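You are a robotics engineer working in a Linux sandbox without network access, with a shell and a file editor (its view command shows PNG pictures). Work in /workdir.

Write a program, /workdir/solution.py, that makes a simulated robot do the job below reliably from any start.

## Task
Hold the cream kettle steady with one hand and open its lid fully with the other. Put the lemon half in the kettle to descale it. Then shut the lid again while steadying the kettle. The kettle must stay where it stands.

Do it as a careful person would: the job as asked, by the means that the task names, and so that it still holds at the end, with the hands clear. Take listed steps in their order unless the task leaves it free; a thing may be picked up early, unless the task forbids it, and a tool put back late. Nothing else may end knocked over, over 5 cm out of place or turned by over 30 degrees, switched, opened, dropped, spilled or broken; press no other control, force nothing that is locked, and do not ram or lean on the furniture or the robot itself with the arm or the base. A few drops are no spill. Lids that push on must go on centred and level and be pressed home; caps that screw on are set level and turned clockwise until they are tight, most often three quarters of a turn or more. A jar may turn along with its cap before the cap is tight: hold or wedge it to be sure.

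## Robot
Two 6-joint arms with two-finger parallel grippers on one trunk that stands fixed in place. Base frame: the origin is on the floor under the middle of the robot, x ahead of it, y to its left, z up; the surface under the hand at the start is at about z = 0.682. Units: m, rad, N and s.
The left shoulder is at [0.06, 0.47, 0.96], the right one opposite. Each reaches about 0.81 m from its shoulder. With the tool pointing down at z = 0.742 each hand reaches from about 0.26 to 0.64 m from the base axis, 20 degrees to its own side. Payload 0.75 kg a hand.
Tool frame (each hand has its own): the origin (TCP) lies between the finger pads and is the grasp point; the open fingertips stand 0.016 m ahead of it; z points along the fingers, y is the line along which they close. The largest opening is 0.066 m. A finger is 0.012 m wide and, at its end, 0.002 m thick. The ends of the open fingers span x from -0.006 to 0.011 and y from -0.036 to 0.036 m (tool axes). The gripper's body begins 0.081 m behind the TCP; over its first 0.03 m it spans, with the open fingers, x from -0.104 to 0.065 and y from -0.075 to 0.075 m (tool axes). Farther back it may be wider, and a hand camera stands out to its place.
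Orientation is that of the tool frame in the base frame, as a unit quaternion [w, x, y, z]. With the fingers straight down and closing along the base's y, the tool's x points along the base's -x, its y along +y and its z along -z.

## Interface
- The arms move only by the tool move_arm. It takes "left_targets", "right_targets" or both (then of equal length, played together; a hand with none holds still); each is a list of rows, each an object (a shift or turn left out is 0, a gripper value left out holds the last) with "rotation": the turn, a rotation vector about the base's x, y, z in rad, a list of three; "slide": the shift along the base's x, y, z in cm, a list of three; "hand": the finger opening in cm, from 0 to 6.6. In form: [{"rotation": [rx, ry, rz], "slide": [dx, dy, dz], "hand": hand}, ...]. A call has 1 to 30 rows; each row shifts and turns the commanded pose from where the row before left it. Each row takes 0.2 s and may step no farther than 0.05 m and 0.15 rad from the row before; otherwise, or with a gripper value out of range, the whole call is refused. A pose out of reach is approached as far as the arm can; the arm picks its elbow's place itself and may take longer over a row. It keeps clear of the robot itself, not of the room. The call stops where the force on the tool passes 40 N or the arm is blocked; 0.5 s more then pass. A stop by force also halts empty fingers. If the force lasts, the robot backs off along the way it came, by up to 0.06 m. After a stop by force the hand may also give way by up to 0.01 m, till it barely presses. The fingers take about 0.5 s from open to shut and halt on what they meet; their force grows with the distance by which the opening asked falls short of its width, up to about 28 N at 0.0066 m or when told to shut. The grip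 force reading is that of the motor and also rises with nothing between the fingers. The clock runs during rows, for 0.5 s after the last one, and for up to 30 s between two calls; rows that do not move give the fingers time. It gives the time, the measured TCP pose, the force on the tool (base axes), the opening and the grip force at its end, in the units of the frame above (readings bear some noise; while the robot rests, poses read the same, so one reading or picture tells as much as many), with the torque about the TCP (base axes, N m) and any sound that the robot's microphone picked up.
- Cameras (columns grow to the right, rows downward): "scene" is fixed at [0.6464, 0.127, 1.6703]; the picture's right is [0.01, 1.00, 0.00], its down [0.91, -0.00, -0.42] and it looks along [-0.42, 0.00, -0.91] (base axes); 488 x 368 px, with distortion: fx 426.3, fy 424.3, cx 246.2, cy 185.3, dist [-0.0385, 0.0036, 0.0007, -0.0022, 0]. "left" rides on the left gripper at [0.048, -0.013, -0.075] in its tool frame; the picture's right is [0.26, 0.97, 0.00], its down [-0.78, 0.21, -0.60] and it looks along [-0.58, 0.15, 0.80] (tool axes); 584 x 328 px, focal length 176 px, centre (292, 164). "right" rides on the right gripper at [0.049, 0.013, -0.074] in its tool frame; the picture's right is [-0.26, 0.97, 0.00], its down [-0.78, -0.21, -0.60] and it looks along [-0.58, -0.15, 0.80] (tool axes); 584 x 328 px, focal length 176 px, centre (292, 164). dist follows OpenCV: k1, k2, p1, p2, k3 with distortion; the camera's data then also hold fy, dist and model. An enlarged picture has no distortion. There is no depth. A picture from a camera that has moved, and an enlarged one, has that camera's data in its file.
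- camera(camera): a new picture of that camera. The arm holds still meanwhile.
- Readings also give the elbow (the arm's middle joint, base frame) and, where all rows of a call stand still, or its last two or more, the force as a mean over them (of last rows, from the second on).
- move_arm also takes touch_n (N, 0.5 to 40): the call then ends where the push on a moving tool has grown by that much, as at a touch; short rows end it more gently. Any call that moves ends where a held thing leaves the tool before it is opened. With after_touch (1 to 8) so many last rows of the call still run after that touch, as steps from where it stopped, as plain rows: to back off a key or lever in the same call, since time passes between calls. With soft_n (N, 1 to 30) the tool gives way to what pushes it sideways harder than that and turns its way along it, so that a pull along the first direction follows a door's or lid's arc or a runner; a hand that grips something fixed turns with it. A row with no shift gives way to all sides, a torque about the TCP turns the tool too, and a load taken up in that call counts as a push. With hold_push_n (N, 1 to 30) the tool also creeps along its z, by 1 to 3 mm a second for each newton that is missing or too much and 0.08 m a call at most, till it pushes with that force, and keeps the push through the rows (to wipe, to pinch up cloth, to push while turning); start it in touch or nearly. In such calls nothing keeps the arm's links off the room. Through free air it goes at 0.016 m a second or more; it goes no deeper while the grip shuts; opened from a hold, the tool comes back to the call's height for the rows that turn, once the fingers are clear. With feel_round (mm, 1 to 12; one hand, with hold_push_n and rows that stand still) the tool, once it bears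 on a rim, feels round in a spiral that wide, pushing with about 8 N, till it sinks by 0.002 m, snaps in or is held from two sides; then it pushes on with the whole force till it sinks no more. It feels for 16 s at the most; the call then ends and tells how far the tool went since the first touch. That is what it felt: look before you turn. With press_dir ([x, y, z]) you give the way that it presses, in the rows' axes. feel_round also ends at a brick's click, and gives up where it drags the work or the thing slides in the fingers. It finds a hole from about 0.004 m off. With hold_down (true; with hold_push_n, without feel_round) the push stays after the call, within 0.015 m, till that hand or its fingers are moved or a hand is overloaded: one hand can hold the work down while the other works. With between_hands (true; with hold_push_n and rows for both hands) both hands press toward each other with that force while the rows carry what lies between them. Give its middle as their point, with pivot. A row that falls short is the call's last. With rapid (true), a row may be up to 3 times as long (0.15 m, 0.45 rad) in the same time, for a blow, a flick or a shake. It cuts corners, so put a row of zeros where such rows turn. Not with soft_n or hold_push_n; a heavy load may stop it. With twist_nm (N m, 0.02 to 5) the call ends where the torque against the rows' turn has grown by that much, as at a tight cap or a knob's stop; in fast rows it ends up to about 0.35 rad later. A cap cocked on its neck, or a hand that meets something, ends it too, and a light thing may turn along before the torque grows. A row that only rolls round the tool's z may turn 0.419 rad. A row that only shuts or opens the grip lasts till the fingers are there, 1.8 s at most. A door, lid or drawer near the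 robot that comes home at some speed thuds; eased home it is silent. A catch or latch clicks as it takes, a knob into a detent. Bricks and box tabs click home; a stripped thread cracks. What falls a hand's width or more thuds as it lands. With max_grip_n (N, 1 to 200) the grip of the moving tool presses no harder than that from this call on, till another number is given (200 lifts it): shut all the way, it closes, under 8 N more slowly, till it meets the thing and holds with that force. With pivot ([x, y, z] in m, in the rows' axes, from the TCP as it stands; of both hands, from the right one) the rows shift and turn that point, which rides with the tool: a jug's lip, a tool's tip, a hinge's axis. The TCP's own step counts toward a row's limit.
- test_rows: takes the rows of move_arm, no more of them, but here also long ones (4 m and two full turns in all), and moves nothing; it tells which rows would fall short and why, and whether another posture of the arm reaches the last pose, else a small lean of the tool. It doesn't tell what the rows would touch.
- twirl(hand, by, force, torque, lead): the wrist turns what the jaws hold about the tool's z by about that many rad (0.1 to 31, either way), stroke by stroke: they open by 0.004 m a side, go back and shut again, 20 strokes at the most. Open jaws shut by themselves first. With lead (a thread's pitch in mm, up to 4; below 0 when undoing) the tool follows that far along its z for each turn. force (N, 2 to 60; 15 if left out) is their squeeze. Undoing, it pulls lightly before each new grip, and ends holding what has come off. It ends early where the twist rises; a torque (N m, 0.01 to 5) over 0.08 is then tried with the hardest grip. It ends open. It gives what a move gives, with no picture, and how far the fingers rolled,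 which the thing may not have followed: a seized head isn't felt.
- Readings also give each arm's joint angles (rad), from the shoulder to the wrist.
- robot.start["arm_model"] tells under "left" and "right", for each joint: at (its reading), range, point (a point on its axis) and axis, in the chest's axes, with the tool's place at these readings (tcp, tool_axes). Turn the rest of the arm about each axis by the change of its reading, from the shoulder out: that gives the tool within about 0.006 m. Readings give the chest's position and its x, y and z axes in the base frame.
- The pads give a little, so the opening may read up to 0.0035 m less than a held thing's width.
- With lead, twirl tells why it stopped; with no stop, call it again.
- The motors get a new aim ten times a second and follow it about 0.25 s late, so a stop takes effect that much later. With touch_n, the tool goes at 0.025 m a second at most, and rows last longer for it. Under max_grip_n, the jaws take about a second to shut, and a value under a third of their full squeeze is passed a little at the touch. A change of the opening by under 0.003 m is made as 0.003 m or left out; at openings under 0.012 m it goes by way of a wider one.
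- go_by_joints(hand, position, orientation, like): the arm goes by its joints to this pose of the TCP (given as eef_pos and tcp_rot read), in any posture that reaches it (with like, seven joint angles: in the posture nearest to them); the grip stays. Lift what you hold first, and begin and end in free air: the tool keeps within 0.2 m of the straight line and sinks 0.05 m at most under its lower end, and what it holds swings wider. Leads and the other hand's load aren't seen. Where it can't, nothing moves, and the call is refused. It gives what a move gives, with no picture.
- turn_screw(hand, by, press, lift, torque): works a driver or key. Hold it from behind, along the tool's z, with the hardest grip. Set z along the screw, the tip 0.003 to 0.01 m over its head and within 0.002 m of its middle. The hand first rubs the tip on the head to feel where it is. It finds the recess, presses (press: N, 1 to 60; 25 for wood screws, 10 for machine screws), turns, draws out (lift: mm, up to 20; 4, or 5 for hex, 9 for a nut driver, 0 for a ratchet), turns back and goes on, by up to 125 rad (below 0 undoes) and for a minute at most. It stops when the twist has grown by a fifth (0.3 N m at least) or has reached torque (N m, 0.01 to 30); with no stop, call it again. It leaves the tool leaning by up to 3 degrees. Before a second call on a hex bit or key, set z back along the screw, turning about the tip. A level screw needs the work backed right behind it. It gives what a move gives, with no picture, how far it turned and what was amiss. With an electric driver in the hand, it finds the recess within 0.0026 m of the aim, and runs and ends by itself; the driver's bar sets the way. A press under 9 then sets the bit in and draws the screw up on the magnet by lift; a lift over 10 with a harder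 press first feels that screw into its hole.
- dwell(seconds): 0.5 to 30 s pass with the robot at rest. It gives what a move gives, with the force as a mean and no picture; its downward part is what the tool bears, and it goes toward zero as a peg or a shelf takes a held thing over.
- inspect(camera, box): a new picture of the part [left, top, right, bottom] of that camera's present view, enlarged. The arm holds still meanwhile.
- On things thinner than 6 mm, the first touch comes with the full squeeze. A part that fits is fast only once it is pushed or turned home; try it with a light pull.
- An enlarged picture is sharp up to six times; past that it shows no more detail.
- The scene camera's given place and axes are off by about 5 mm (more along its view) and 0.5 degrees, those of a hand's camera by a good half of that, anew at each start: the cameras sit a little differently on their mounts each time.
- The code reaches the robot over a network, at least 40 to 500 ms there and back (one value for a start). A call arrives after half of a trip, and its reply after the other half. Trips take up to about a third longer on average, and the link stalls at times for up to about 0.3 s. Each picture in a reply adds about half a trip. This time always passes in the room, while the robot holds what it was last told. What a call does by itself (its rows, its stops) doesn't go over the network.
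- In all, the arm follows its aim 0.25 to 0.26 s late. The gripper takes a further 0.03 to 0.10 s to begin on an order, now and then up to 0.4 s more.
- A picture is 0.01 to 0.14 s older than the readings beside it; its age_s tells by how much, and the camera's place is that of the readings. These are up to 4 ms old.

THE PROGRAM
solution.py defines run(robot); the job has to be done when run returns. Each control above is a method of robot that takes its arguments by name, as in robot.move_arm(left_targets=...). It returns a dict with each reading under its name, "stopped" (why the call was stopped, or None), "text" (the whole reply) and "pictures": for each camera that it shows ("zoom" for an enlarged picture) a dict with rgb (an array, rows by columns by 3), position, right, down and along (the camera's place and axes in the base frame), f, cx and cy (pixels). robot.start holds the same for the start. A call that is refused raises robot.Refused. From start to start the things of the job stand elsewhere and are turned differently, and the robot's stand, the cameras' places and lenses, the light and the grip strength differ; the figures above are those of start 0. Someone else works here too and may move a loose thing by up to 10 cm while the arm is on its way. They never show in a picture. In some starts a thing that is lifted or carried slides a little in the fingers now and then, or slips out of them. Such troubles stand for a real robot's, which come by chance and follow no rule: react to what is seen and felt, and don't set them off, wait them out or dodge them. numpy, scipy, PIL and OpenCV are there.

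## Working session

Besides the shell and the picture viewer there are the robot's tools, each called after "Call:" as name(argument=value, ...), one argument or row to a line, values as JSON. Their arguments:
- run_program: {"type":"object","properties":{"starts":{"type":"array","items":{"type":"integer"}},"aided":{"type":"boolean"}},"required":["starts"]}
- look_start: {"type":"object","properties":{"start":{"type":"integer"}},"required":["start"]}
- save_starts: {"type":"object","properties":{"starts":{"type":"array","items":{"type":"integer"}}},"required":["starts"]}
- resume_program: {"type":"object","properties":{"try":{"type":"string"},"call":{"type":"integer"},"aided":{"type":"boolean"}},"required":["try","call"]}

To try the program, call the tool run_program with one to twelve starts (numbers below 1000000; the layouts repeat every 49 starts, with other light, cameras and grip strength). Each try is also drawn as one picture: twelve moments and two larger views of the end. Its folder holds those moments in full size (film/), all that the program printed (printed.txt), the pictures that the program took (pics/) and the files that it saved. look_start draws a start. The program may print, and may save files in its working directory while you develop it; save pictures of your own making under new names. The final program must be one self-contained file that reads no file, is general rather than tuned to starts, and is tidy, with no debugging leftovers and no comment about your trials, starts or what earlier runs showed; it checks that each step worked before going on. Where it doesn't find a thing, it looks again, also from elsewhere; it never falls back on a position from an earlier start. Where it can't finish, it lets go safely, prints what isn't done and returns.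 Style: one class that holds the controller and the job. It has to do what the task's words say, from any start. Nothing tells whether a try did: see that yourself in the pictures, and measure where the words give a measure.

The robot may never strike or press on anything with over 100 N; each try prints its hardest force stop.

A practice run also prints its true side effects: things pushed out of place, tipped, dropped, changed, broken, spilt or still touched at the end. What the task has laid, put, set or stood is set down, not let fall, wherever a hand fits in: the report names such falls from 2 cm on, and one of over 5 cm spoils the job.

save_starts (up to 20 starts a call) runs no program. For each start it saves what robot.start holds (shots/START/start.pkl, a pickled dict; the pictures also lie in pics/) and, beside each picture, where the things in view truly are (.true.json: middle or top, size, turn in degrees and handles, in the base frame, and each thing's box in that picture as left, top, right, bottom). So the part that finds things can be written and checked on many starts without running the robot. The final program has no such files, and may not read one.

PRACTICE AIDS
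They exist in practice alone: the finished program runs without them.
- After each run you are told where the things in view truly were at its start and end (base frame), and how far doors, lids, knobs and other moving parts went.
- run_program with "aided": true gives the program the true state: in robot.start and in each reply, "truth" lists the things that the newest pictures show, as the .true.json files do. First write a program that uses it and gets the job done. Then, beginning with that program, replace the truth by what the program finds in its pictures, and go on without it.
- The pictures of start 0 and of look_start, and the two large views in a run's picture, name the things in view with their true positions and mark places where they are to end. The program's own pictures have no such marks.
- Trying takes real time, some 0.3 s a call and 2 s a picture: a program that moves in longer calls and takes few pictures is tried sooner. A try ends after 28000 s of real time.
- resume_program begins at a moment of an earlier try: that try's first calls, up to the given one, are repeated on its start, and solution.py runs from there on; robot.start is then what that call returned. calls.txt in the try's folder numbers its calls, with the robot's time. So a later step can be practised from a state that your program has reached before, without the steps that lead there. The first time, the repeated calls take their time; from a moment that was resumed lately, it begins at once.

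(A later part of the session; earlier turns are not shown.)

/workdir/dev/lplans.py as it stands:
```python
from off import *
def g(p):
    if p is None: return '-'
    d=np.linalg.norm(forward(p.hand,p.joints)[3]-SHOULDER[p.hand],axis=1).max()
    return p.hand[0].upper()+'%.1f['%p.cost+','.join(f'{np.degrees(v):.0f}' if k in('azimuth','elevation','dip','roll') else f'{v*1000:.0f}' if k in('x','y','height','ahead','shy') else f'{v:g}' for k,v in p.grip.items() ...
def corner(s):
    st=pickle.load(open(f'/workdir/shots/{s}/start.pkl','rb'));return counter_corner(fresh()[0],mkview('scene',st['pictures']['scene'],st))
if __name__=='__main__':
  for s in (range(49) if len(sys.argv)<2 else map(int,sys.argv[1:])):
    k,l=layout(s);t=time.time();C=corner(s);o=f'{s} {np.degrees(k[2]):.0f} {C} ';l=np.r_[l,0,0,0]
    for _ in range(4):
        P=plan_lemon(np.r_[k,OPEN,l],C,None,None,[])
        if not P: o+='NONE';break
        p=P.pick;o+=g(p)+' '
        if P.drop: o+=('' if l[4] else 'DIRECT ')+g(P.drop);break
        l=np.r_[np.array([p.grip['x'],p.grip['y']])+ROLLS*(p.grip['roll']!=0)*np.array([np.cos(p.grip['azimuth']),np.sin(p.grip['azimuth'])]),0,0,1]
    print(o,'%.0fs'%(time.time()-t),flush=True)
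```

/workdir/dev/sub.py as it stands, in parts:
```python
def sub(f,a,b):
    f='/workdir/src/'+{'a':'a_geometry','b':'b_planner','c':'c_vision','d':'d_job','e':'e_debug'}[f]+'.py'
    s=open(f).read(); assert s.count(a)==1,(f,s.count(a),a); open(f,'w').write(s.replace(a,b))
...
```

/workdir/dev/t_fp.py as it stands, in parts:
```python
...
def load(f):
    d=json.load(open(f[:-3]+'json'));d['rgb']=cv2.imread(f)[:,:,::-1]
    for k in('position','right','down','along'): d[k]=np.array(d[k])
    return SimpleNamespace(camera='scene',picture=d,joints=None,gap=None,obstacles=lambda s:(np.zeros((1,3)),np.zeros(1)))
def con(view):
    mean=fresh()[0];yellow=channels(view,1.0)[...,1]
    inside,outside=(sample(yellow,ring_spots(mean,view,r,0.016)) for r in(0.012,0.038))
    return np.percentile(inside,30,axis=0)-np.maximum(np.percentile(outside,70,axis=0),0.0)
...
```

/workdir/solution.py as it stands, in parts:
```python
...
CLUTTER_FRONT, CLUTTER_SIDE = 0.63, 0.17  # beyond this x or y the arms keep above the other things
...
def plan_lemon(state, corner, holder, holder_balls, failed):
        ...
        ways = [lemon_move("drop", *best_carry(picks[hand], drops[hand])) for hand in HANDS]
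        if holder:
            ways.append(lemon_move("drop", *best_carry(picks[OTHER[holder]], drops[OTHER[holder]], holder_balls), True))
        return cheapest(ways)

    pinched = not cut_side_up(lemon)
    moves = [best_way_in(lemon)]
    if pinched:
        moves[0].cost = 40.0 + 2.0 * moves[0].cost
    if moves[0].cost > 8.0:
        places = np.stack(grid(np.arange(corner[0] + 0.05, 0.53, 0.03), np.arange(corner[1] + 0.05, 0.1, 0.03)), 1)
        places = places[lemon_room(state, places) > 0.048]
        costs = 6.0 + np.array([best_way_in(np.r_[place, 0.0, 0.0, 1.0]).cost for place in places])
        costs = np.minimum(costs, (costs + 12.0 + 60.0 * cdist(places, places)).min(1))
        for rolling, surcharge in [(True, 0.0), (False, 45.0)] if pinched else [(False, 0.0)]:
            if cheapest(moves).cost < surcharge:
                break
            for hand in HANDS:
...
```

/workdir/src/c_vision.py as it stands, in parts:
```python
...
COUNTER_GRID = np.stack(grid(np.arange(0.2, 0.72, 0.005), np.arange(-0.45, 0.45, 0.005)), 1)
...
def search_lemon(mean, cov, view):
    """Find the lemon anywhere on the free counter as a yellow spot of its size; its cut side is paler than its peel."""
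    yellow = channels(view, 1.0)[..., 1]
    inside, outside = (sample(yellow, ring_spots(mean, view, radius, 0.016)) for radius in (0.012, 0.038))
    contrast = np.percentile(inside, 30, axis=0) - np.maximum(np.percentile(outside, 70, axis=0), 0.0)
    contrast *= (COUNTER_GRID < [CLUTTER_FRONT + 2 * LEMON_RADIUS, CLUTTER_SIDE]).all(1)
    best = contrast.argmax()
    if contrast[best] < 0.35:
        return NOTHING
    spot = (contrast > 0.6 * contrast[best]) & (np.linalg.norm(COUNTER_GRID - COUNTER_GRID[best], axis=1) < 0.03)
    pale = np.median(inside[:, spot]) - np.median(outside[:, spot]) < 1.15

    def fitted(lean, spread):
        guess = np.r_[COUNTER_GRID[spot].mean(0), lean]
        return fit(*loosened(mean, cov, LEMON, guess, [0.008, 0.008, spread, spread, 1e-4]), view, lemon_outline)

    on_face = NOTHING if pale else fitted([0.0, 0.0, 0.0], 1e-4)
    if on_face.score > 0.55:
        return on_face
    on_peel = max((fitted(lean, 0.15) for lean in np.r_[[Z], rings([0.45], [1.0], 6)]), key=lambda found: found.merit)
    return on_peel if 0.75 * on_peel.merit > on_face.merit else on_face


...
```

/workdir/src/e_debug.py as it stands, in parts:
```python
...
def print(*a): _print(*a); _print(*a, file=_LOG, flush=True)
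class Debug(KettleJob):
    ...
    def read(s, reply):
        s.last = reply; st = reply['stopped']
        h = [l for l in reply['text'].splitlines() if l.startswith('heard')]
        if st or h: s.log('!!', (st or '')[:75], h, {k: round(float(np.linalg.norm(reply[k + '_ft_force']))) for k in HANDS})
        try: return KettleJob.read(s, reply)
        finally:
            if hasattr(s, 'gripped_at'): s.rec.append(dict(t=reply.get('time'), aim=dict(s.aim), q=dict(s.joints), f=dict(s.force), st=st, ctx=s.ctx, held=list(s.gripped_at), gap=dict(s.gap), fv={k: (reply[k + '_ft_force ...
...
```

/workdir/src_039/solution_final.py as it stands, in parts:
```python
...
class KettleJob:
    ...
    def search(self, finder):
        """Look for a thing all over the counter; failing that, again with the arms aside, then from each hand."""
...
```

View /tmp/fp.png

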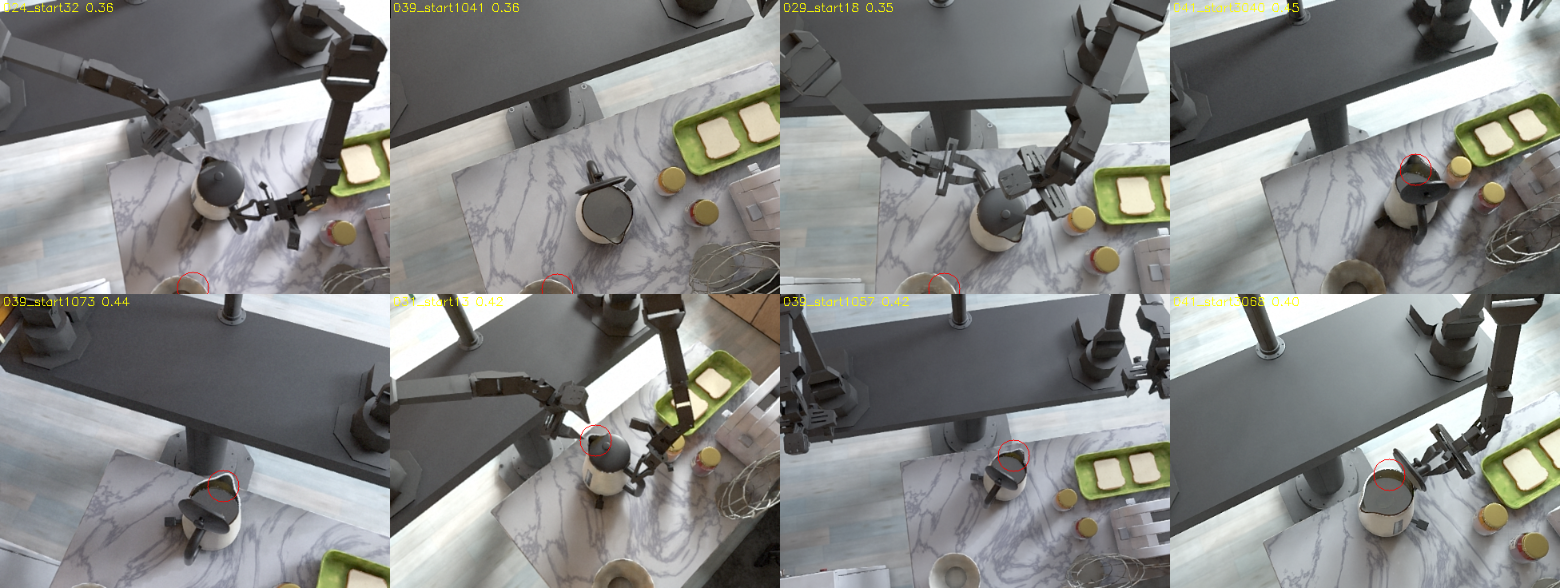

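```bash
cd /workdir/dev && cat > t_fp4.py <<'EOF'
src=open('t_fp.py').read().split("R=[]")[0];exec(src)
out=[]
for r in sorted(glob.glob('/workdir/runs/0[34]*_start*')):
    for f in sorted(glob.glob(r+'/pics/*scene.png')):
        c=con(load(f))*new;out.append((round(float(c.max()),2),f[14:],COUNTER_GRID[c.argmax()]))
v=np.array([o[0] for o in out]);print(np.histogram(v,np.r_[0,np.arange(.3,1.3,.05),3])[0])
for o in sorted([o for o in out if .35<=o[0]<.72],key=lambda o:o[0]): print(o)
EOF
python t_fp4.py
```

```text
[ 875   38   23   30   26   19   30   39   51   53   67   38   19    8    7   19   15    3   17   17 1455]
(0.35, '031_start17/pics/137_scene.png', array([ 0.42 , -0.145]))
(0.35, '036_start54/pics/137_scene.png', array([ 0.505, -0.18 ]))
(0.35, '036_start95/pics/134_scene.png', array([ 0.475, -0.115]))
(0.35, '037_start100/pics/128_scene.png', array([ 0.38 , -0.055]))
(0.35, '038_start231/pics/166_scene.png', array([0.54, 0.15]))
(0.36, '031_start31/pics/185_scene.png', array([0.415, 0.15 ]))
(0.36, '036_start80/pics/175_scene.png', array([0.555, 0.165]))
(0.36, '039_start1041/pics/183_scene.png', array([ 0.675, -0.17 ]))
(0.37, '035_start12/pics/345_scene.png', array([0.56 , 0.115]))
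(0.37, '035_start21/pics/125_scene.png', array([0.375, 0.01 ]))
(0.37, '036_start61/pics/238_scene.png', array([0.6  , 0.085]))
(0.37, '036_start66/pics/189_scene.png', array([0.315, 0.145]))
(0.37, '036_start95/pics/149_scene.png', array([0.255, 0.1  ]))
(0.37, '038_start149/pics/149_scene.png', array([ 0.355, -0.045]))
(0.37, '038_start149/pics/162_scene.png', array([0.525, 0.14 ]))
(0.38, '031_start13/pics/139_scene.png', array([ 0.485, -0.125]))
(0.38, '031_start22/pics/163_scene.png', array([0.4 , 0.16]))
(0.38, '035_start42/pics/193_scene.png', array([ 0.405, -0.02 ]))
(0.38, '037_start121/pics/115_scene.png', array([ 0.42, -0.09]))
(0.39, '031_start34/pics/177_scene.png', array([0.265, 0.135]))
(0.39, '038_start149/pics/152_scene.png', array([ 0.355, -0.045]))
(0.39, '038_start163/pics/217_scene.png', array([ 0.535, -0.03 ]))
(0.39, '038_start182/pics/170_scene.png', array([0.515, 0.005]))
(0.4, '031_start13/pics/180_scene.png', array([0.325, 0.115]))
(0.4, '031_start34/pics/175_scene.png', array([0.275, 0.075]))
(0.4, '031_start7/pics/219_scene.png', array([ 0.325, -0.03 ]))
(0.4, '036_start77/pics/169_scene.png', array([0.49, 0.13]))
(0.4, '037_start121/pics/173_scene.png', array([0.29, 0.05]))
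(0.4, '041_start3068/pics/137_scene.png', array([0.28 , 0.145]))
(0.41, '036_start80/pics/163_scene.png', array([0.555, 0.165]))
(0.41, '036_start95/pics/145_scene.png', array([0.28, 0.06]))
(0.41, '037_start121/pics/158_scene.png', array([0.28, 0.06]))
(0.41, '038_start170/pics/160_scene.png', array([0.3  , 0.165]))
(0.41, '038_start182/pics/166_scene.png', array([0.515, 0.01 ]))
(0.42, '031_start13/pics/196_scene.png', array([0.325, 0.115]))
(0.42, '037_start121/pics/157_scene.png', array([0.28, 0.06]))
(0.42, '038_start182/pics/186_scene.png', array([0.495, 0.01 ]))
(0.42, '039_start1057/pics/148_scene.png', array([0.32, 0.11]))
(0.43, '031_start30/pics/104_scene.png', array([ 0.37 , -0.135]))
(0.43, '031_start7/pics/250_scene.png', array([ 0.33, -0.04]))
(0.43, '035_start45/pics/145_scene.png', array([ 0.445, -0.125]))
(0.43, '035_start47/pics/025_scene.png', array([ 0.465, -0.095]))
(0.43, '035_start47/pics/035_scene.png', array([ 0.465, -0.095]))
(0.43, '035_start47/pics/041_scene.png', array([ 0.465, -0.095]))
(0.43, '035_start47/pics/043_scene.png', array([ 0.465, -0.095]))
(0.43, '038_start167/pics/139_scene.png', array([ 0.475, -0.155]))
(0.43, '041_start3044/pics/054_scene.png', array([ 0.41 , -0.085]))
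(0.44, '031_start22/pics/127_scene.png', array([ 0.38 , -0.025]))
(0.44, '035_start45/pics/148_scene.png', array([ 0.445, -0.125]))
(0.44, '038_start163/pics/213_scene.png', array([ 0.55 , -0.005]))
(0.44, '038_start163/pics/238_scene.png', array([ 0.585, -0.025]))
(0.44, '038_start170/pics/128_scene.png', array([ 0.365, -0.09 ]))
(0.44, '039_start1073/pics/135_scene.png', array([0.285, 0.14 ]))
(0.45, '035_start47/pics/059_scene.png', array([ 0.465, -0.095]))
(0.45, '035_start47/pics/062_scene.png', array([ 0.465, -0.095]))
(0.45, '035_start47/pics/066_scene.png', array([ 0.465, -0.095]))
(0.45, '035_start47/pics/068_scene.png', array([ 0.465, -0.095]))
(0.45, '035_start47/pics/070_scene.png', array([ 0.465, -0.095]))
(0.45, '035_start47/pics/082_scene.png', array([ 0.465, -0.095]))
(0.45, '036_start80/pics/159_scene.png', array([0.555, 0.165]))
(0.45, '041_start3040/pics/192_scene.png', array([0.445, 0.155]))
(0.46, '035_start47/pics/060_scene.png', array([ 0.465, -0.095]))
(0.46, '035_start47/pics/064_scene.png', array([ 0.465, -0.095]))
(0.46, '035_start47/pics/076_scene.png', array([ 0.465, -0.095]))
(0.46, '036_start61/pics/219_scene.png', array([0.565, 0.105]))
(0.46, '036_start61/pics/234_scene.png', array([0.565, 0.11 ]))
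(0.46, '037_start100/pics/149_scene.png', array([ 0.37, -0.06]))
(0.47, '035_start47/pics/072_scene.png', array([ 0.465, -0.095]))
(0.47, '035_start47/pics/074_scene.png', array([ 0.465, -0.095]))
(0.47, '035_start47/pics/081_scene.png', array([ 0.465, -0.095]))
(0.47, '036_start61/pics/182_scene.png', array([ 0.395, -0.06 ]))
(0.47, '040_start2103/pics/120_scene.png', array([ 0.385, -0.15 ]))
(0.48, '031_start7/pics/278_scene.png', array([ 0.33 , -0.045]))
(0.48, '037_start123/pics/149_scene.png', array([ 0.355, -0.04 ]))
(0.48, '037_start136/pics/142_scene.png', array([ 0.47, -0.16]))
(0.49, '035_start48/pics/116_scene.png', array([ 0.415, -0.065]))
(0.49, '036_start54/pics/129_scene.png', array([ 0.615, -0.205]))
(0.49, '036_start61/pics/236_scene.png', array([0.58, 0.1 ]))
(0.49, '041_start3048/pics/156_scene.png', array([ 0.425, -0.115]))
(0.5, '035_start7/pics/106_scene.png', array([ 0.355, -0.115]))
(0.5, '036_start53/pics/121_scene.png', array([ 0.405, -0.015]))
(0.5, '036_start95/pics/153_scene.png', array([0.255, 0.1  ]))
(0.5, '037_start101/pics/077_scene.png', array([ 0.305, -0.16 ]))
(0.5, '037_start123/pics/152_scene.png', array([ 0.35 , -0.035]))
(0.5, '038_start149/pics/135_scene.png', array([ 0.355, -0.05 ]))
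(0.51, '035_start12/pics/301_scene.png', array([ 0.48 , -0.155]))
(0.51, '037_start100/pics/152_scene.png', array([ 0.375, -0.06 ]))
(0.51, '037_start121/pics/153_scene.png', array([0.275, 0.06 ]))
(0.52, '034_start45/pics/062_scene.png', array([ 0.37, -0.12]))
(0.52, '037_start123/pics/128_scene.png', array([ 0.355, -0.05 ]))
(0.52, '038_start149/pics/128_scene.png', array([ 0.35, -0.06]))
(0.53, '034_start45/pics/061_scene.png', array([ 0.37, -0.12]))
(0.53, '037_start100/pics/135_scene.png', array([ 0.36 , -0.055]))
(0.53, '037_start101/pics/075_scene.png', array([ 0.305, -0.16 ]))
(0.54, '031_start13/pics/136_scene.png', array([ 0.485, -0.12 ]))
(0.54, '035_start24/pics/130_scene.png', array([ 0.405, -0.175]))
(0.54, '036_start82/pics/126_scene.png', array([ 0.41, -0.19]))
(0.54, '037_start101/pics/067_scene.png', array([ 0.32, -0.18]))
(0.55, '035_start24/pics/133_scene.png', array([ 0.405, -0.175]))
(0.55, '036_start54/pics/126_scene.png', array([ 0.615, -0.205]))
(0.55, '036_start80/pics/155_scene.png', array([0.51, 0.16]))
(0.55, '037_start141/pics/136_scene.png', array([ 0.41 , -0.125]))
(0.55, '040_start2059/pics/113_scene.png', array([ 0.41, -0.18]))
(0.55, '040_start2091/pics/162_scene.png', array([ 0.38, -0.2 ]))
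(0.56, '031_start17/pics/123_scene.png', array([ 0.415, -0.13 ]))
(0.56, '036_start66/pics/141_scene.png', array([ 0.415, -0.11 ]))
(0.56, '036_start95/pics/154_scene.png', array([0.255, 0.095]))
(0.56, '038_start199/pics/081_scene.png', array([ 0.29, -0.17]))
(0.57, '035_start12/pics/325_scene.png', array([0.53 , 0.115]))
(0.57, '037_start136/pics/177_scene.png', array([0.425, 0.06 ]))
(0.57, '038_start212/pics/063_scene.png', array([ 0.35, -0.02]))
(0.57, '038_start231/pics/155_scene.png', array([ 0.385, -0.045]))
(0.58, '036_start66/pics/144_scene.png', array([ 0.415, -0.105]))
(0.58, '037_start141/pics/114_scene.png', array([ 0.4  , -0.125]))
(0.58, '037_start141/pics/133_scene.png', array([ 0.42, -0.12]))
(0.58, '037_start143/pics/110_scene.png', array([ 0.35, -0.13]))
(0.58, '038_start170/pics/097_scene.png', array([ 0.385, -0.07 ]))
(0.59, '031_start13/pics/116_scene.png', array([ 0.465, -0.145]))
(0.59, '031_start13/pics/154_scene.png', array([0.38 , 0.165]))
(0.59, '031_start17/pics/117_scene.png', array([ 0.405, -0.155]))
(0.59, '031_start39/pics/064_scene.png', array([0.345, 0.015]))
(0.59, '035_start12/pics/324_scene.png', array([0.53 , 0.115]))
(0.59, '036_start61/pics/179_scene.png', array([ 0.41, -0.06]))
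(0.59, '038_start172/pics/128_scene.png', array([ 0.34 , -0.045]))
(0.59, '038_start186/pics/139_scene.png', array([ 0.335, -0.07 ]))
(0.59, '040_start2067/pics/077_scene.png', array([ 0.455, -0.13 ]))
(0.59, '040_start2079/pics/128_scene.png', array([0.38 , 0.005]))
(0.59, '041_start3072/pics/122_scene.png', array([ 0.37, -0.03]))
(0.6, '031_start37/pics/135_scene.png', array([ 0.355, -0.015]))
(0.6, '035_start12/pics/278_scene.png', array([ 0.46, -0.17]))
(0.6, '035_start12/pics/341_scene.png', array([0.53 , 0.115]))
(0.6, '037_start121/pics/139_scene.png', array([ 0.415, -0.045]))
(0.6, '037_start130/pics/132_scene.png', array([ 0.36, -0.1 ]))
(0.6, '037_start143/pics/133_scene.png', array([ 0.345, -0.12 ]))
(0.6, '038_start212/pics/062_scene.png', array([ 0.35 , -0.025]))
(0.61, '031_start22/pics/151_scene.png', array([ 0.38, -0.01]))
(0.61, '031_start33/pics/137_scene.png', array([ 0.39, -0.2 ]))
(0.61, '031_start7/pics/275_scene.png', array([ 0.325, -0.045]))
(0.61, '035_start45/pics/126_scene.png', array([ 0.43 , -0.145]))
(0.61, '036_start77/pics/175_scene.png', array([0.46, 0.15]))
(0.61, '037_start114/pics/111_scene.png', array([ 0.35 , -0.105]))
(0.61, '037_start121/pics/136_scene.png', array([ 0.42, -0.05]))
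(0.61, '037_start121/pics/149_scene.png', array([0.3 , 0.09]))
(0.61, '037_start141/pics/120_scene.png', array([ 0.415, -0.115]))
(0.61, '037_start143/pics/130_scene.png', array([ 0.35 , -0.135]))
(0.61, '039_start1065/pics/102_scene.png', array([ 0.43 , -0.055]))
(0.61, '040_start2071/pics/105_scene.png', array([ 0.49 , -0.125]))
(0.62, '031_start21/pics/163_scene.png', array([0.5  , 0.165]))
(0.62, '031_start7/pics/247_scene.png', array([ 0.325, -0.04 ]))
(0.62, '035_start0/pics/096_scene.png', array([ 0.36 , -0.035]))
(0.62, '035_start12/pics/343_scene.png', array([0.53 , 0.115]))
(0.62, '036_start82/pics/133_scene.png', array([ 0.395, -0.2  ]))
(0.62, '037_start128/pics/105_scene.png', array([ 0.37, -0.15]))
(0.62, '037_start143/pics/117_scene.png', array([ 0.355, -0.135]))
(0.62, '038_start167/pics/126_scene.png', array([ 0.47, -0.15]))
(0.63, '031_start31/pics/174_scene.png', array([ 0.39 , -0.095]))
(0.63, '031_start34/pics/129_scene.png', array([ 0.36 , -0.045]))
(0.63, '035_start12/pics/298_scene.png', array([ 0.48, -0.16]))
(0.63, '035_start21/pics/104_scene.png', array([ 0.39, -0.04]))
(0.63, '035_start40/pics/133_scene.png', array([ 0.375, -0.11 ]))
(0.63, '036_start53/pics/181_scene.png', array([ 0.385, -0.05 ]))
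(0.63, '036_start79/pics/152_scene.png', array([0.27, 0.15]))
(0.63, '037_start114/pics/118_scene.png', array([ 0.35, -0.1 ]))
(0.63, '040_start2095/pics/065_scene.png', array([ 0.415, -0.14 ]))
(0.64, '031_start30/pics/038_scene.png', array([ 0.365, -0.095]))
(0.64, '035_start41/pics/113_scene.png', array([ 0.44, -0.21]))
(0.64, '036_start79/pics/151_scene.png', array([0.27, 0.15]))
(0.65, '031_start39/pics/206_scene.png', array([0.46 , 0.135]))
(0.65, '035_start0/pics/133_scene.png', array([0.425, 0.16 ]))
(0.65, '036_start53/pics/178_scene.png', array([ 0.385, -0.045]))
(0.65, '037_start130/pics/139_scene.png', array([ 0.355, -0.1  ]))
(0.65, '037_start136/pics/140_scene.png', array([ 0.48, -0.17]))
(0.65, '037_start136/pics/163_scene.png', array([ 0.47, -0.11]))
(0.65, '041_start3040/pics/160_scene.png', array([ 0.35, -0.05]))
(0.66, '031_start31/pics/155_scene.png', array([ 0.365, -0.09 ]))
(0.66, '031_start37/pics/142_scene.png', array([ 0.355, -0.02 ]))
(0.66, '031_start7/pics/356_scene.png', array([ 0.405, -0.105]))
(0.66, '035_start7/pics/113_scene.png', array([ 0.38, -0.11]))
(0.66, '036_start54/pics/172_scene.png', array([0.445, 0.025]))
(0.66, '036_start61/pics/133_scene.png', array([ 0.405, -0.03 ]))
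(0.66, '037_start101/pics/115_scene.png', array([ 0.385, -0.12 ]))
(0.66, '039_start1037/pics/109_scene.png', array([ 0.39 , -0.045]))
(0.67, '031_start13/pics/159_scene.png', array([0.38 , 0.165]))
(0.67, '034_start12/pics/051_scene.png', array([ 0.47, -0.13]))
(0.67, '035_start12/pics/319_scene.png', array([0.53 , 0.115]))
(0.67, '036_start77/pics/187_scene.png', array([0.46, 0.15]))
(0.67, '036_start95/pics/110_scene.png', array([ 0.46, -0.16]))
(0.67, '037_start121/pics/121_scene.png', array([ 0.415, -0.065]))
(0.67, '037_start123/pics/163_scene.png', array([0.445, 0.16 ]))
(0.67, '041_start3080/pics/093_scene.png', array([ 0.4 , -0.05]))
(0.67, '042_start3076/pics/224_scene.png', array([0.445, 0.11 ]))
(0.68, '031_start13/pics/158_scene.png', array([0.38 , 0.165]))
(0.68, '034_start12/pics/050_scene.png', array([ 0.47, -0.13]))
(0.68, '035_start0/pics/102_scene.png', array([ 0.35, -0.03]))
(0.68, '035_start24/pics/110_scene.png', array([ 0.41 , -0.185]))
(0.68, '035_start24/pics/117_scene.png', array([ 0.4 , -0.19]))
(0.68, '035_start42/pics/191_scene.png', array([ 0.395, -0.005]))
(0.68, '035_start42/pics/241_scene.png', array([ 0.445, -0.07 ]))
(0.68, '035_start42/pics/244_scene.png', array([ 0.44, -0.07]))
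(0.68, '036_start53/pics/162_scene.png', array([ 0.39 , -0.035]))
(0.68, '036_start58/pics/122_scene.png', array([ 0.375, -0.05 ]))
(0.68, '036_start82/pics/160_scene.png', array([0.435, 0.015]))
(0.68, '037_start101/pics/117_scene.png', array([ 0.395, -0.16 ]))
(0.68, '037_start101/pics/142_scene.png', array([ 0.39, -0.14]))
(0.68, '037_start136/pics/166_scene.png', array([ 0.465, -0.095]))
(0.68, '038_start150/pics/178_scene.png', array([ 0.375, -0.12 ]))
(0.68, '038_start186/pics/146_scene.png', array([ 0.36, -0.06]))
(0.68, '038_start186/pics/174_scene.png', array([0.36 , 0.165]))
(0.68, '038_start212/pics/113_scene.png', array([ 0.36 , -0.065]))
(0.68, '038_start280/pics/125_scene.png', array([0.38, 0.  ]))
(0.69, '031_start21/pics/131_scene.png', array([ 0.37 , -0.015]))
(0.69, '031_start34/pics/126_scene.png', array([ 0.365, -0.04 ]))
(0.69, '035_start42/pics/220_scene.png', array([ 0.44, -0.07]))
(0.69, '036_start77/pics/165_scene.png', array([0.44 , 0.085]))
(0.69, '037_start133/pics/183_scene.png', array([ 0.365, -0.08 ]))
(0.69, '037_start143/pics/143_scene.png', array([0.395, 0.005]))
(0.69, '039_start1061/pics/107_scene.png', array([ 0.35 , -0.095]))
(0.69, '040_start2099/pics/103_scene.png', array([ 0.475, -0.195]))
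(0.7, '031_start13/pics/123_scene.png', array([ 0.485, -0.12 ]))
(0.7, '031_start21/pics/126_scene.png', array([ 0.365, -0.015]))
(0.7, '031_start22/pics/148_scene.png', array([ 0.38, -0.01]))
(0.7, '031_start31/pics/171_scene.png', array([ 0.385, -0.095]))
(0.7, '031_start7/pics/360_scene.png', array([ 0.43 , -0.095]))
(0.7, '035_start22/pics/152_scene.png', array([0.4 , 0.16]))
(0.7, '035_start24/pics/144_scene.png', array([0.44, 0.07]))
(0.7, '036_start61/pics/127_scene.png', array([ 0.375, -0.07 ]))
(0.7, '036_start79/pics/109_scene.png', array([ 0.35 , -0.095]))
(0.7, '037_start101/pics/139_scene.png', array([ 0.395, -0.16 ]))
(0.7, '037_start136/pics/148_scene.png', array([ 0.46, -0.11]))
(0.7, '038_start231/pics/152_scene.png', array([ 0.385, -0.04 ]))
(0.7, '039_start1029/pics/095_scene.png', array([ 0.365, -0.02 ]))
(0.71, '031_start13/pics/150_scene.png', array([0.37, 0.12]))
(0.71, '031_start39/pics/172_scene.png', array([ 0.435, -0.08 ]))
(0.71, '035_start48/pics/124_scene.png', array([ 0.48, -0.1 ]))
(0.71, '036_start66/pics/128_scene.png', array([ 0.4 , -0.12]))
(0.71, '037_start107/pics/209_scene.png', array([0.345, 0.   ]))
(0.71, '037_start114/pics/150_scene.png', array([0.545, 0.08 ]))
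(0.71, '037_start121/pics/113_scene.png', array([ 0.435, -0.11 ]))
(0.71, '037_start128/pics/112_scene.png', array([ 0.35 , -0.145]))
(0.71, '037_start130/pics/072_scene.png', array([ 0.315, -0.03 ]))
(0.71, '040_start2063/pics/109_scene.png', array([ 0.52 , -0.125]))
(0.71, '040_start2075/pics/117_scene.png', array([ 0.425, -0.12 ]))
(0.71, '040_start2095/pics/106_scene.png', array([ 0.365, -0.025]))
```

```bash
cd /workdir/dev && cat > e2.py <<'EOF'
from sub import *
sub('c','''CLUTTER_SIDE]).all(1)
''','''CLUTTER_SIDE]).all(1)
    contrast -= 0.3 * (COUNTER_GRID[:, 0] > CLUTTER_FRONT)  # among the other things, a faint spot does not count
''')
sub('b','''        moves[0].cost = 40.0 + 2.0 * moves[0].cost
''','''        moves[0].cost = 40.0 + 2.0 * moves[0].cost  # a pinch may slip, and the more so if it is awkward
''')
EOF
python e2.py; cd ..; ./build.sh final; awk 'length>120{print FILENAME": "FNR": "length}' solution.py; python -m pyflakes solution.py 2>&1 | head; wc -l solution.py; sed -n 1,285p src/c_vision.py
```

```text
python3.13: No module named pyflakes
1713 solution.py
# ---------------------------------------------------------------- outlines

# Kinds of edge, by how much it counts that the outside is brighter, darker or less yellow.
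DARK, CREAM, BRIGHT, EITHER, YELLOW = np.array(
    [[1.0, 0.3, 0.0], [0.7, 1.0, 1.0], [0.0, 1.0, 0.0], [1.0, 1.0, 0.0], [0.0, 0.0, 0.9]])
ON_KETTLE, ON_LID, ON_LEMON, ON_TOOL = range(4)
NOTHING = SimpleNamespace(score=0.0, lid_score=0.0, merit=0.0, count=0)  # a fit that failed

# The edges of the right hand's fingers as its camera sees them, y counted from the pad.
FINGER_EDGES = np.array([[[0.0179, -0.02, -0.028], [0.0094, -0.003, 0.0125]],
                         [[-0.001, 0.0, 0.0109], [-0.0112, 0.0, -0.0389]],
                         [[0.0094, 0.003, 0.0125], [0.0179, 0.02, -0.028]],
                         [[-0.0063, 0.0, -0.0443], [-0.0018, 0.0, 0.0021]]])


def rings(radii, heights, count=48):
    angles = np.linspace(0.0, 2 * np.pi, count, endpoint=False)
    return np.vstack([np.c_[radius * np.cos(angles), radius * np.sin(angles), np.full(count, height)]
                      for radius, height in zip(radii, heights)])


QUARTER = np.linspace(0.0, np.pi / 2, 7)
BODY_CLOUD = rings(BODY_RADII, BODY_HEIGHTS)
RIM_CLOUD = rings([RIM_RADIUS] * 2, [BODY_HEIGHTS[-1], RIM_TOP])
LID_CLOUD = np.maximum(rings(LID_RADIUS * np.array([1.0, 1.0, 0.94, 0.75, 0.4]),
                             [0.197, 0.199, 0.2015, 0.2038, 0.206]), [LID_FRONT, -1.0, 0.0])
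PLUG_CLOUD = np.maximum(rings([0.052], [LID_BOTTOM]), [LID_FRONT + 0.004, -1.0, 0.0])
KNOB_CLOUD = KNOB + rings(KNOB_RADIUS - 0.004 * (1 - np.sin(2 * QUARTER)), 0.004 * np.cos(2 * QUARTER), 24)
LEMON_CLOUD = rings(LEMON_RADIUS * np.cos(QUARTER), LEMON_RADIUS * np.sin(QUARTER), 32)
FLESH_EDGE = rings([0.0228], [-0.0007])
SPOUT_ANGLES = np.linspace(-0.9, 0.9, 25)
SPOUT_RADII = RIM_RADIUS + 0.0209 * np.exp(-np.abs(SPOUT_ANGLES / 0.3027) ** 1.9)
SPOUT_EDGE = np.c_[-SPOUT_RADII * np.cos(SPOUT_ANGLES), SPOUT_RADII * np.sin(SPOUT_ANGLES), np.full(25, 0.1945)]


def edge(points, tangents, kind, carrier, keep=slice(None)):
    """Outline samples as rows of point, tangent (clockwise in the picture), kind and carrier."""
    return np.c_[points, unit(tangents), np.tile(np.r_[kind, carrier], (len(points), 1))][keep]


def silhouette(cloud, eye, spacing):
    """Points and tangents along the outline of a convex cloud as seen from the eye."""
    along = unit(cloud.mean(0) - eye)
    right = unit(np.cross(along, [0.6, 0.48, 0.64]))
    rays = cloud - eye
    flat = np.c_[rays @ right, rays @ np.cross(along, right)] / np.maximum(rays @ along, 1e-3)[:, None]
    corners = cv2.convexHull(1000 * flat.astype(np.float32), returnPoints=False)[:, 0]
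    loop = cloud[np.r_[corners, corners[0]]]
    points = resample(loop, int(np.linalg.norm(np.diff(loop, axis=0), axis=1).sum() / spacing) + 2)[:-1]
    return points, np.roll(points, -1, 0) - np.roll(points, 1, 0)


def behind_kettle(points, eye, lid):
    """Which of these points, in kettle axes, the body or the lid hides from the eye."""
    steps = np.r_[np.arange(0.002, 0.03, 0.004), np.arange(0.03, 0.26, 0.008)]
    steps = np.minimum(steps, np.linalg.norm(eye - points, axis=1)[:, None])
    probes = points[:, None] + unit(eye - points)[:, None] * steps[..., None]
    height, shut = probes[..., 2], swung(probes, -lid)
    wall = np.interp(height, BODY_HEIGHTS, BODY_RADII) - 0.0025
    in_body = (np.hypot(probes[..., 0], probes[..., 1]) < wall) & (height < RIM_TOP - 0.002)
    in_lid = ((np.hypot(shut[..., 0], shut[..., 1]) < LID_RADIUS - 0.002) & (shut[..., 0] > LID_FRONT + 0.002)
              & (shut[..., 2] > 0.194) & (shut[..., 2] < 0.203))
    return (in_body | in_lid).any(1)


def kettle_outline(state, view):
    eye, lid = in_kettle_axes(state, eye_of(state, view)), state[LID]
    body, tangents = silhouette(BODY_CLOUD, eye, 0.006)
    foot = body[:, 2] < BODY_HEIGHTS[0] + 0.001
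    parts = [edge(body, tangents, BRIGHT, ON_KETTLE, foot),
             edge(body, tangents, CREAM, ON_KETTLE, ~foot & (body[:, 2] < 0.175))]
    rim, tangents = silhouette(RIM_CLOUD, eye, 0.005)
    shown = (rim[:, 0] > -0.025) & ((rim[:, 2] < BODY_HEIGHTS[-1] + 0.001) | (lid > 0.3))
    parts += [edge(rim, tangents, EITHER, ON_KETTLE, shown),
              edge(SPOUT_EDGE, np.gradient(SPOUT_EDGE, axis=0), EITHER, ON_KETTLE)]
    for sense in (1, -1):
        outward = unit(np.cross(sense * HANDLE_TANGENTS, HANDLE - eye))
        parts.append(edge(HANDLE + HANDLE_RADIUS * outward, sense * HANDLE_TANGENTS, DARK, ON_KETTLE))
    cloud = np.vstack([LID_CLOUD, PLUG_CLOUD]) if lid > 0.3 else LID_CLOUD
    brim, tangents = silhouette(cloud, swung(eye, -lid), 0.005)
    parts += [edge(brim, tangents, DARK, ON_LID, (brim[:, 0] > LID_FRONT + 0.002) | (lid > 0.3)),
              edge(*silhouette(KNOB_CLOUD, swung(eye, -lid), 0.003), EITHER, ON_LID)]
    outline = np.vstack(parts)
    points = np.where(outline[:, 9:] == ON_LID, swung(outline[:, :3], lid), outline[:, :3])
    return outline[~behind_kettle(points, eye, lid)]


def lemon_outline(state, view):
    eye, (place, turn) = eye_of(state, view), lemon_frame(state[LEMON])
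    seen_from = (eye - place) @ turn
    resolved = view.picture["f"] / np.linalg.norm(seen_from) > 750
    flesh_shown = np.full(len(FLESH_EDGE), resolved and unit(seen_from)[2] < -0.3)
    outline = np.vstack([edge(*silhouette(LEMON_CLOUD, seen_from, 0.003), YELLOW, ON_LEMON),
                         edge(FLESH_EDGE, np.cross(FLESH_EDGE, Z), YELLOW, ON_LEMON, flesh_shown)])
    points = in_kettle_axes(state, outline[:, :3] @ turn.T + place)
    return outline[~behind_kettle(points, in_kettle_axes(state, eye), state[LID])]


def finger_outline(state, view):
    mirror = -SIDE[view.camera]
    ends = (FINGER_EDGES + np.array([-1, -1, 1, 1])[:, None, None] * view.gap / 2 * Y) * [1.0, mirror, 1.0]
    return np.vstack([edge(np.linspace(start, end, 14), np.tile(mirror * (end - start), (14, 1)), DARK, ON_TOOL)
                      for start, end in ends])


# ---------------------------------------------------------------- pictures

def camera_error(state, view):
    """The turn and shift that take the camera from where it is reported to where it is."""
    mount, given = state[MOUNT[view.camera]], np.asarray(view.picture["position"])
    turn = Rotation.from_rotvec(mount[3:]).as_matrix()
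    if view.camera == "scene":
        return turn, given + mount[:3] - turn @ given
    (read_at, true_at), (read, true) = forward(
        view.camera, np.array([view.joints, view.joints + state[SLACK[view.camera]]]))[:2]
    turn = true @ turn @ read.T
    return turn, true_at + true @ (read.T @ (given - read_at) + mount[:3]) - turn @ given


def eye_of(state, view):
    turn, shift = camera_error(state, view)
    return turn @ view.picture["position"] + shift


def placed(state, view, points, carriers):
    """Outline points in the base frame."""
    if carriers[0] == ON_TOOL:
        position, turn = forward(view.camera, view.joints + state[SLACK[view.camera]])[:2]
        return points @ turn.T + position
    if carriers[0] == ON_LEMON:
        place, turn = lemon_frame(state[LEMON])
        return points @ turn.T + place
    points = np.where(carriers[:, None] == ON_LID, swung(points, state[LID]), points)
    return points @ spin(2, state[2]).T + [state[0], state[1], COUNTER]


def camera_axes(picture):
    return np.array([picture["right"], picture["down"], picture["along"]], float)


def pixels(state, view, points):
    """Where points of the base frame appear in the picture."""
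    picture = view.picture
    turn, shift = camera_error(state, view)
    local = ((points - shift) @ turn - picture["position"]) @ camera_axes(picture).T
    x, y = np.moveaxis(local[..., :2] / np.maximum(local[..., 2:], 1e-4), -1, 0)
    k1, k2, p1, p2, k3 = picture.get("dist", np.zeros(5))
    square = np.minimum(x * x + y * y, 1.0)
    gain = 1 + square * (k1 + square * (k2 + square * k3))
    x, y = x * gain + 2 * p1 * x * y + p2 * (square + 2 * x * x), y * gain + 2 * p2 * x * y + p1 * (square + 2 * y * y)
    return np.stack([picture["cx"] + picture["f"] * x, picture["cy"] + picture.get("fy", picture["f"]) * y], -1)


def sample(image, spots):
    spots = (np.clip(spots, -10.0, 1e4) - 0.5).astype(np.float32)
    return cv2.remap(image, spots[..., 0], spots[..., 1], cv2.INTER_LINEAR, borderValue=0)


def channels(view, blur):
    """Brightness and yellowness on a logarithmic scale."""
    logs = np.log(cv2.GaussianBlur(view.picture["rgb"].astype(np.float32), (0, 0), blur) + 12)
    return np.dstack([logs.mean(2), 1.5 * (logs[..., :2].mean(2) - logs[..., 2])])


def gradients(view, blur):
    image = channels(view, blur) * np.float32(np.sqrt(blur) / 8)
    return np.dstack([cv2.Sobel(image, cv2.CV_32F, 1, 0), cv2.Sobel(image, cv2.CV_32F, 0, 1)])


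def edge_strength(slopes, spots, normals, kinds):
    """How much the picture looks like the expected edge; one row of spots for each normal."""
    slope = sample(slopes, spots)
    right, down = normals[:, None, :1], normals[:, None, 1:]
    outward = slope[..., :2] * right + slope[..., 2:] * down
    oblique = 1.5 * np.abs(slope[..., :2] * down - slope[..., 2:] * right)
    brighter, darker, paler = kinds.T[..., None]
    light = np.maximum(brighter * outward[..., 0], -darker * outward[..., 0]) - oblique[..., 0]
    return np.maximum(light, 0.0) + paler * np.maximum(-outward[..., 1] - oblique[..., 1], 0.0)


def certainty(strength):
    return (strength / (strength + 0.03)) ** 2


def visible_outline(state, view, model):
    """The samples of a model's outline that the picture shows, their pixels and their normals."""
    outline = model(state, view)
    if len(outline) == 0:
        return outline, np.zeros((0, 2)), np.zeros((0, 2))
    points = placed(state, view, outline[:, :3], outline[:, 9])
    spots = pixels(state, view, points)
    ahead = pixels(state, view, placed(state, view, outline[:, :3] + 1e-4 * outline[:, 3:6], outline[:, 9]))
    shown = ((spots > 4) & (spots < np.array(view.picture["rgb"].shape[1::-1]) - 4)).all(1)
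    if model is not finger_outline:
        eye = eye_of(state, view)
        centres, radii = view.obstacles(state)
        rays, reach = unit(points - eye), np.linalg.norm(points - eye, axis=1)
        along = np.clip(rays @ (centres - eye).T, 0.0, reach[:, None])
        missed = np.linalg.norm(eye + along[..., None] * rays[:, None] - centres, axis=2)
        shown &= (missed > radii + 0.003).all(1)
    return outline[shown], spots[shown], unit(ahead - spots)[shown, ::-1] * [1.0, -1.0]


def pixel_slopes(state, view, outline, directions):
    """How the outline's pixels move along each of these directions of the state."""
    def spots(moved):
        return pixels(moved, view, placed(moved, view, outline[:, :3], outline[:, 9]))
    here = spots(state)
    return np.stack([spots(state + 1e-3 * direction) - here for direction in directions.T], -1) / 1e-3


def nearest_edges(slopes, spots, normals, kinds, spread):
    """For each sample, the offset along its normal to the likeliest edge, and that edge's weight."""
    offsets = np.arange(-np.ceil(2.5 * spread) - 1, np.ceil(2.5 * spread) + 1.1, 0.5)
    strength = edge_strength(slopes, spots[:, None] + normals[:, None] * offsets[:, None], normals, kinds)
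    before, here, after = strength[:, :-2], strength[:, 1:-1], strength[:, 2:]
    weights = certainty(here) * ((here >= before) & (here > after)) * np.exp(-0.5 * (offsets[1:-1] / spread) ** 2)
    between = 0.25 * (before - after) / np.minimum(before - 2 * here + after, -1e-9)
    best = np.arange(len(spots)), weights.argmax(1)
    return (offsets[1:-1] + np.clip(between, -0.3, 0.3))[best], weights[best]


def refine(mean, root, view, model, slopes, step, spreads):
    """Pull the outline onto the picture's edges; the state is mean + root @ step."""
    for spread in spreads:
        state = mean + root @ step
        outline, spots, normals = visible_outline(state, view, model)
        if len(outline) < 16:
            return NOTHING
        moves = pixel_slopes(state, view, outline, root)
        design, first = (moves * normals[..., None]).sum(1), step
        for _ in range(3):
            offsets, weights = nearest_edges(slopes, spots + moves @ (step - first), normals, outline[:, 6:9], spread)
            trust = weights * min(1.0, 40 / (weights.sum() + 1e-9)) / (spreads[-1] * spread)
            information = design.T @ (design * trust[:, None]) + np.eye(len(step))
            step = step + np.linalg.solve(information, design.T @ (trust * offsets) - step)
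    on_lid = outline[:, 9] == ON_LID
    return SimpleNamespace(mean=mean + root @ step, cov=root @ np.linalg.solve(information, root.T),
                           score=weights.mean(), count=len(weights), surprise=step @ step,
                           lid_score=weights[on_lid].sum() / max(on_lid.sum(), 20),
                           merit=weights.mean() * np.exp(-0.004 * step @ step))


def fit(mean, cov, view, model):
    """The state that best lays a model's outline on the picture, with its covariance and a score."""
    outline, spots, normals = visible_outline(mean, view, model)
    if len(outline) < 16:
        return NOTHING
    root = np.linalg.cholesky(cov)
    moves = pixel_slopes(mean, view, outline, root)
    sizes, modes = np.linalg.svd((moves * normals[..., None]).sum(1), full_matrices=False)[1:]
    blur = np.clip(sizes[0] / np.sqrt(len(outline)) / 4, 1.0, 4.0)
    guesses = np.random.default_rng(0).normal(size=(4000, 6)) * 1.3
    guesses = (guesses * (sizes[:6] > blur * np.sqrt(len(outline)) / 2)) @ modes[:6]
    shifted = spots[:, None] + np.swapaxes(moves @ guesses.T, 1, 2)
    merits = certainty(edge_strength(gradients(view, blur), shifted, normals, outline[:, 6:9])).mean(0)
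    merits *= np.exp(-0.01 * (guesses ** 2).sum(1))
    slopes, fits = gradients(view, 1.0), []
    while len(fits) < 4 and merits.max() > 0:
        best = merits.argmax()
        fits.append(refine(mean, root, view, model, slopes, guesses[best], (2 * blur, 1 + blur, 1.6, 1.2)))
        merits[np.abs(shifted - shifted[:, best, None]).mean((0, 2)) < 2 * blur] = 0.0
    return max(fits, key=lambda found: found.merit, default=NOTHING)


def loosened(mean, cov, part, value, spread):
    """The belief with one part of the state replaced by a rough guess."""
    mean, cov = mean.copy(), cov.copy()
    mean[part] = value
    indices = np.atleast_1d(np.arange(len(mean))[part])
    cov[indices], cov[:, indices] = 0.0, 0.0
    cov[indices, indices] = np.square(spread)
    return mean, cov


def peaks(values, places, count, apart):
    """The places of the highest values, each at least this far from those before it."""
    values, found = values.copy(), []
    while len(found) < count and values.max(initial=0.0) > 0:
        found.append(places[values.argmax()])
        values[np.linalg.norm(places - found[-1], axis=1) < apart] = 0.0
    return found


COUNTER_GRID = np.stack(grid(np.arange(0.2, 0.72, 0.005), np.arange(-0.45, 0.45, 0.005)), 1)
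```

```bash
cd /workdir/dev && (timeout 570 python lplans.py $(seq 0 24) > /tmp/lp_a.txt 2>&1 &) ; timeout 570 python lplans.py $(seq 25 48) > /tmp/lp_b.txt 2>&1; sleep 15; cat /tmp/lp_a.txt /tmp/lp_b.txt | cut -c1-170 | awk '{print}' | grep -c . ; grep -E "DIRECT|NONE|Error" /tmp/lp_a.txt /tmp/lp_b.txt | cut -c1-220
```

```text
48
```

```bash
cd /workdir && cut -d' ' -f1 /tmp/lp_a.txt /tmp/lp_b.txt | tr '\n' ' '; grep -cE "DIRECT|NONE|Error" /tmp/lp_a.txt /tmp/lp_b.txt; python - <<'EOF'
import ast,re,collections
s=open('solution.py').read();t=ast.parse(s)
defs=set()
for n in ast.walk(t):
    if isinstance(n,(ast.FunctionDef,ast.ClassDef)): defs.add(n.name)
    if isinstance(n,ast.Name) and isinstance(n.ctx,ast.Store): defs.add(n.id)
    if isinstance(n,ast.arg): defs.add(n.arg)
c=collections.Counter(re.findall(r'\w+',s))
print('used once:',[d for d in defs if c[d]<2])
import builtins
names={n.id for n in ast.walk(t) if isinstance(n,ast.Name) and isinstance(n.ctx,ast.Load)}
print('undefined:',names-defs-set(dir(builtins))-{'np','cv2','SimpleNamespace','cdist','Rotation','trouble'})
print([l for l in s.splitlines() if re.search(r'open\(|pickle|truth|imwrite|debug|start \d|trial',l) and 'lid_is_open' not in l])
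EOF
grep -c Debug solution.py; mkdir -p src_043 && cp src/*.py src_043/ && cp solution.py src_043/solution_final.py
```

```text
0 1 2 3 4 5 6 7 8 9 10 11 12 13 14 15 16 17 18 19 20 21 22 23 24 25 26 27 28 29 30 31 32 33 34 35 36 37 38 39 40 41 42 43 44 45 46 47 48 /tmp/lp_a.txt:0
/tmp/lp_b.txt:0
used once: ['__init__']
undefined: set()
[]
0
```

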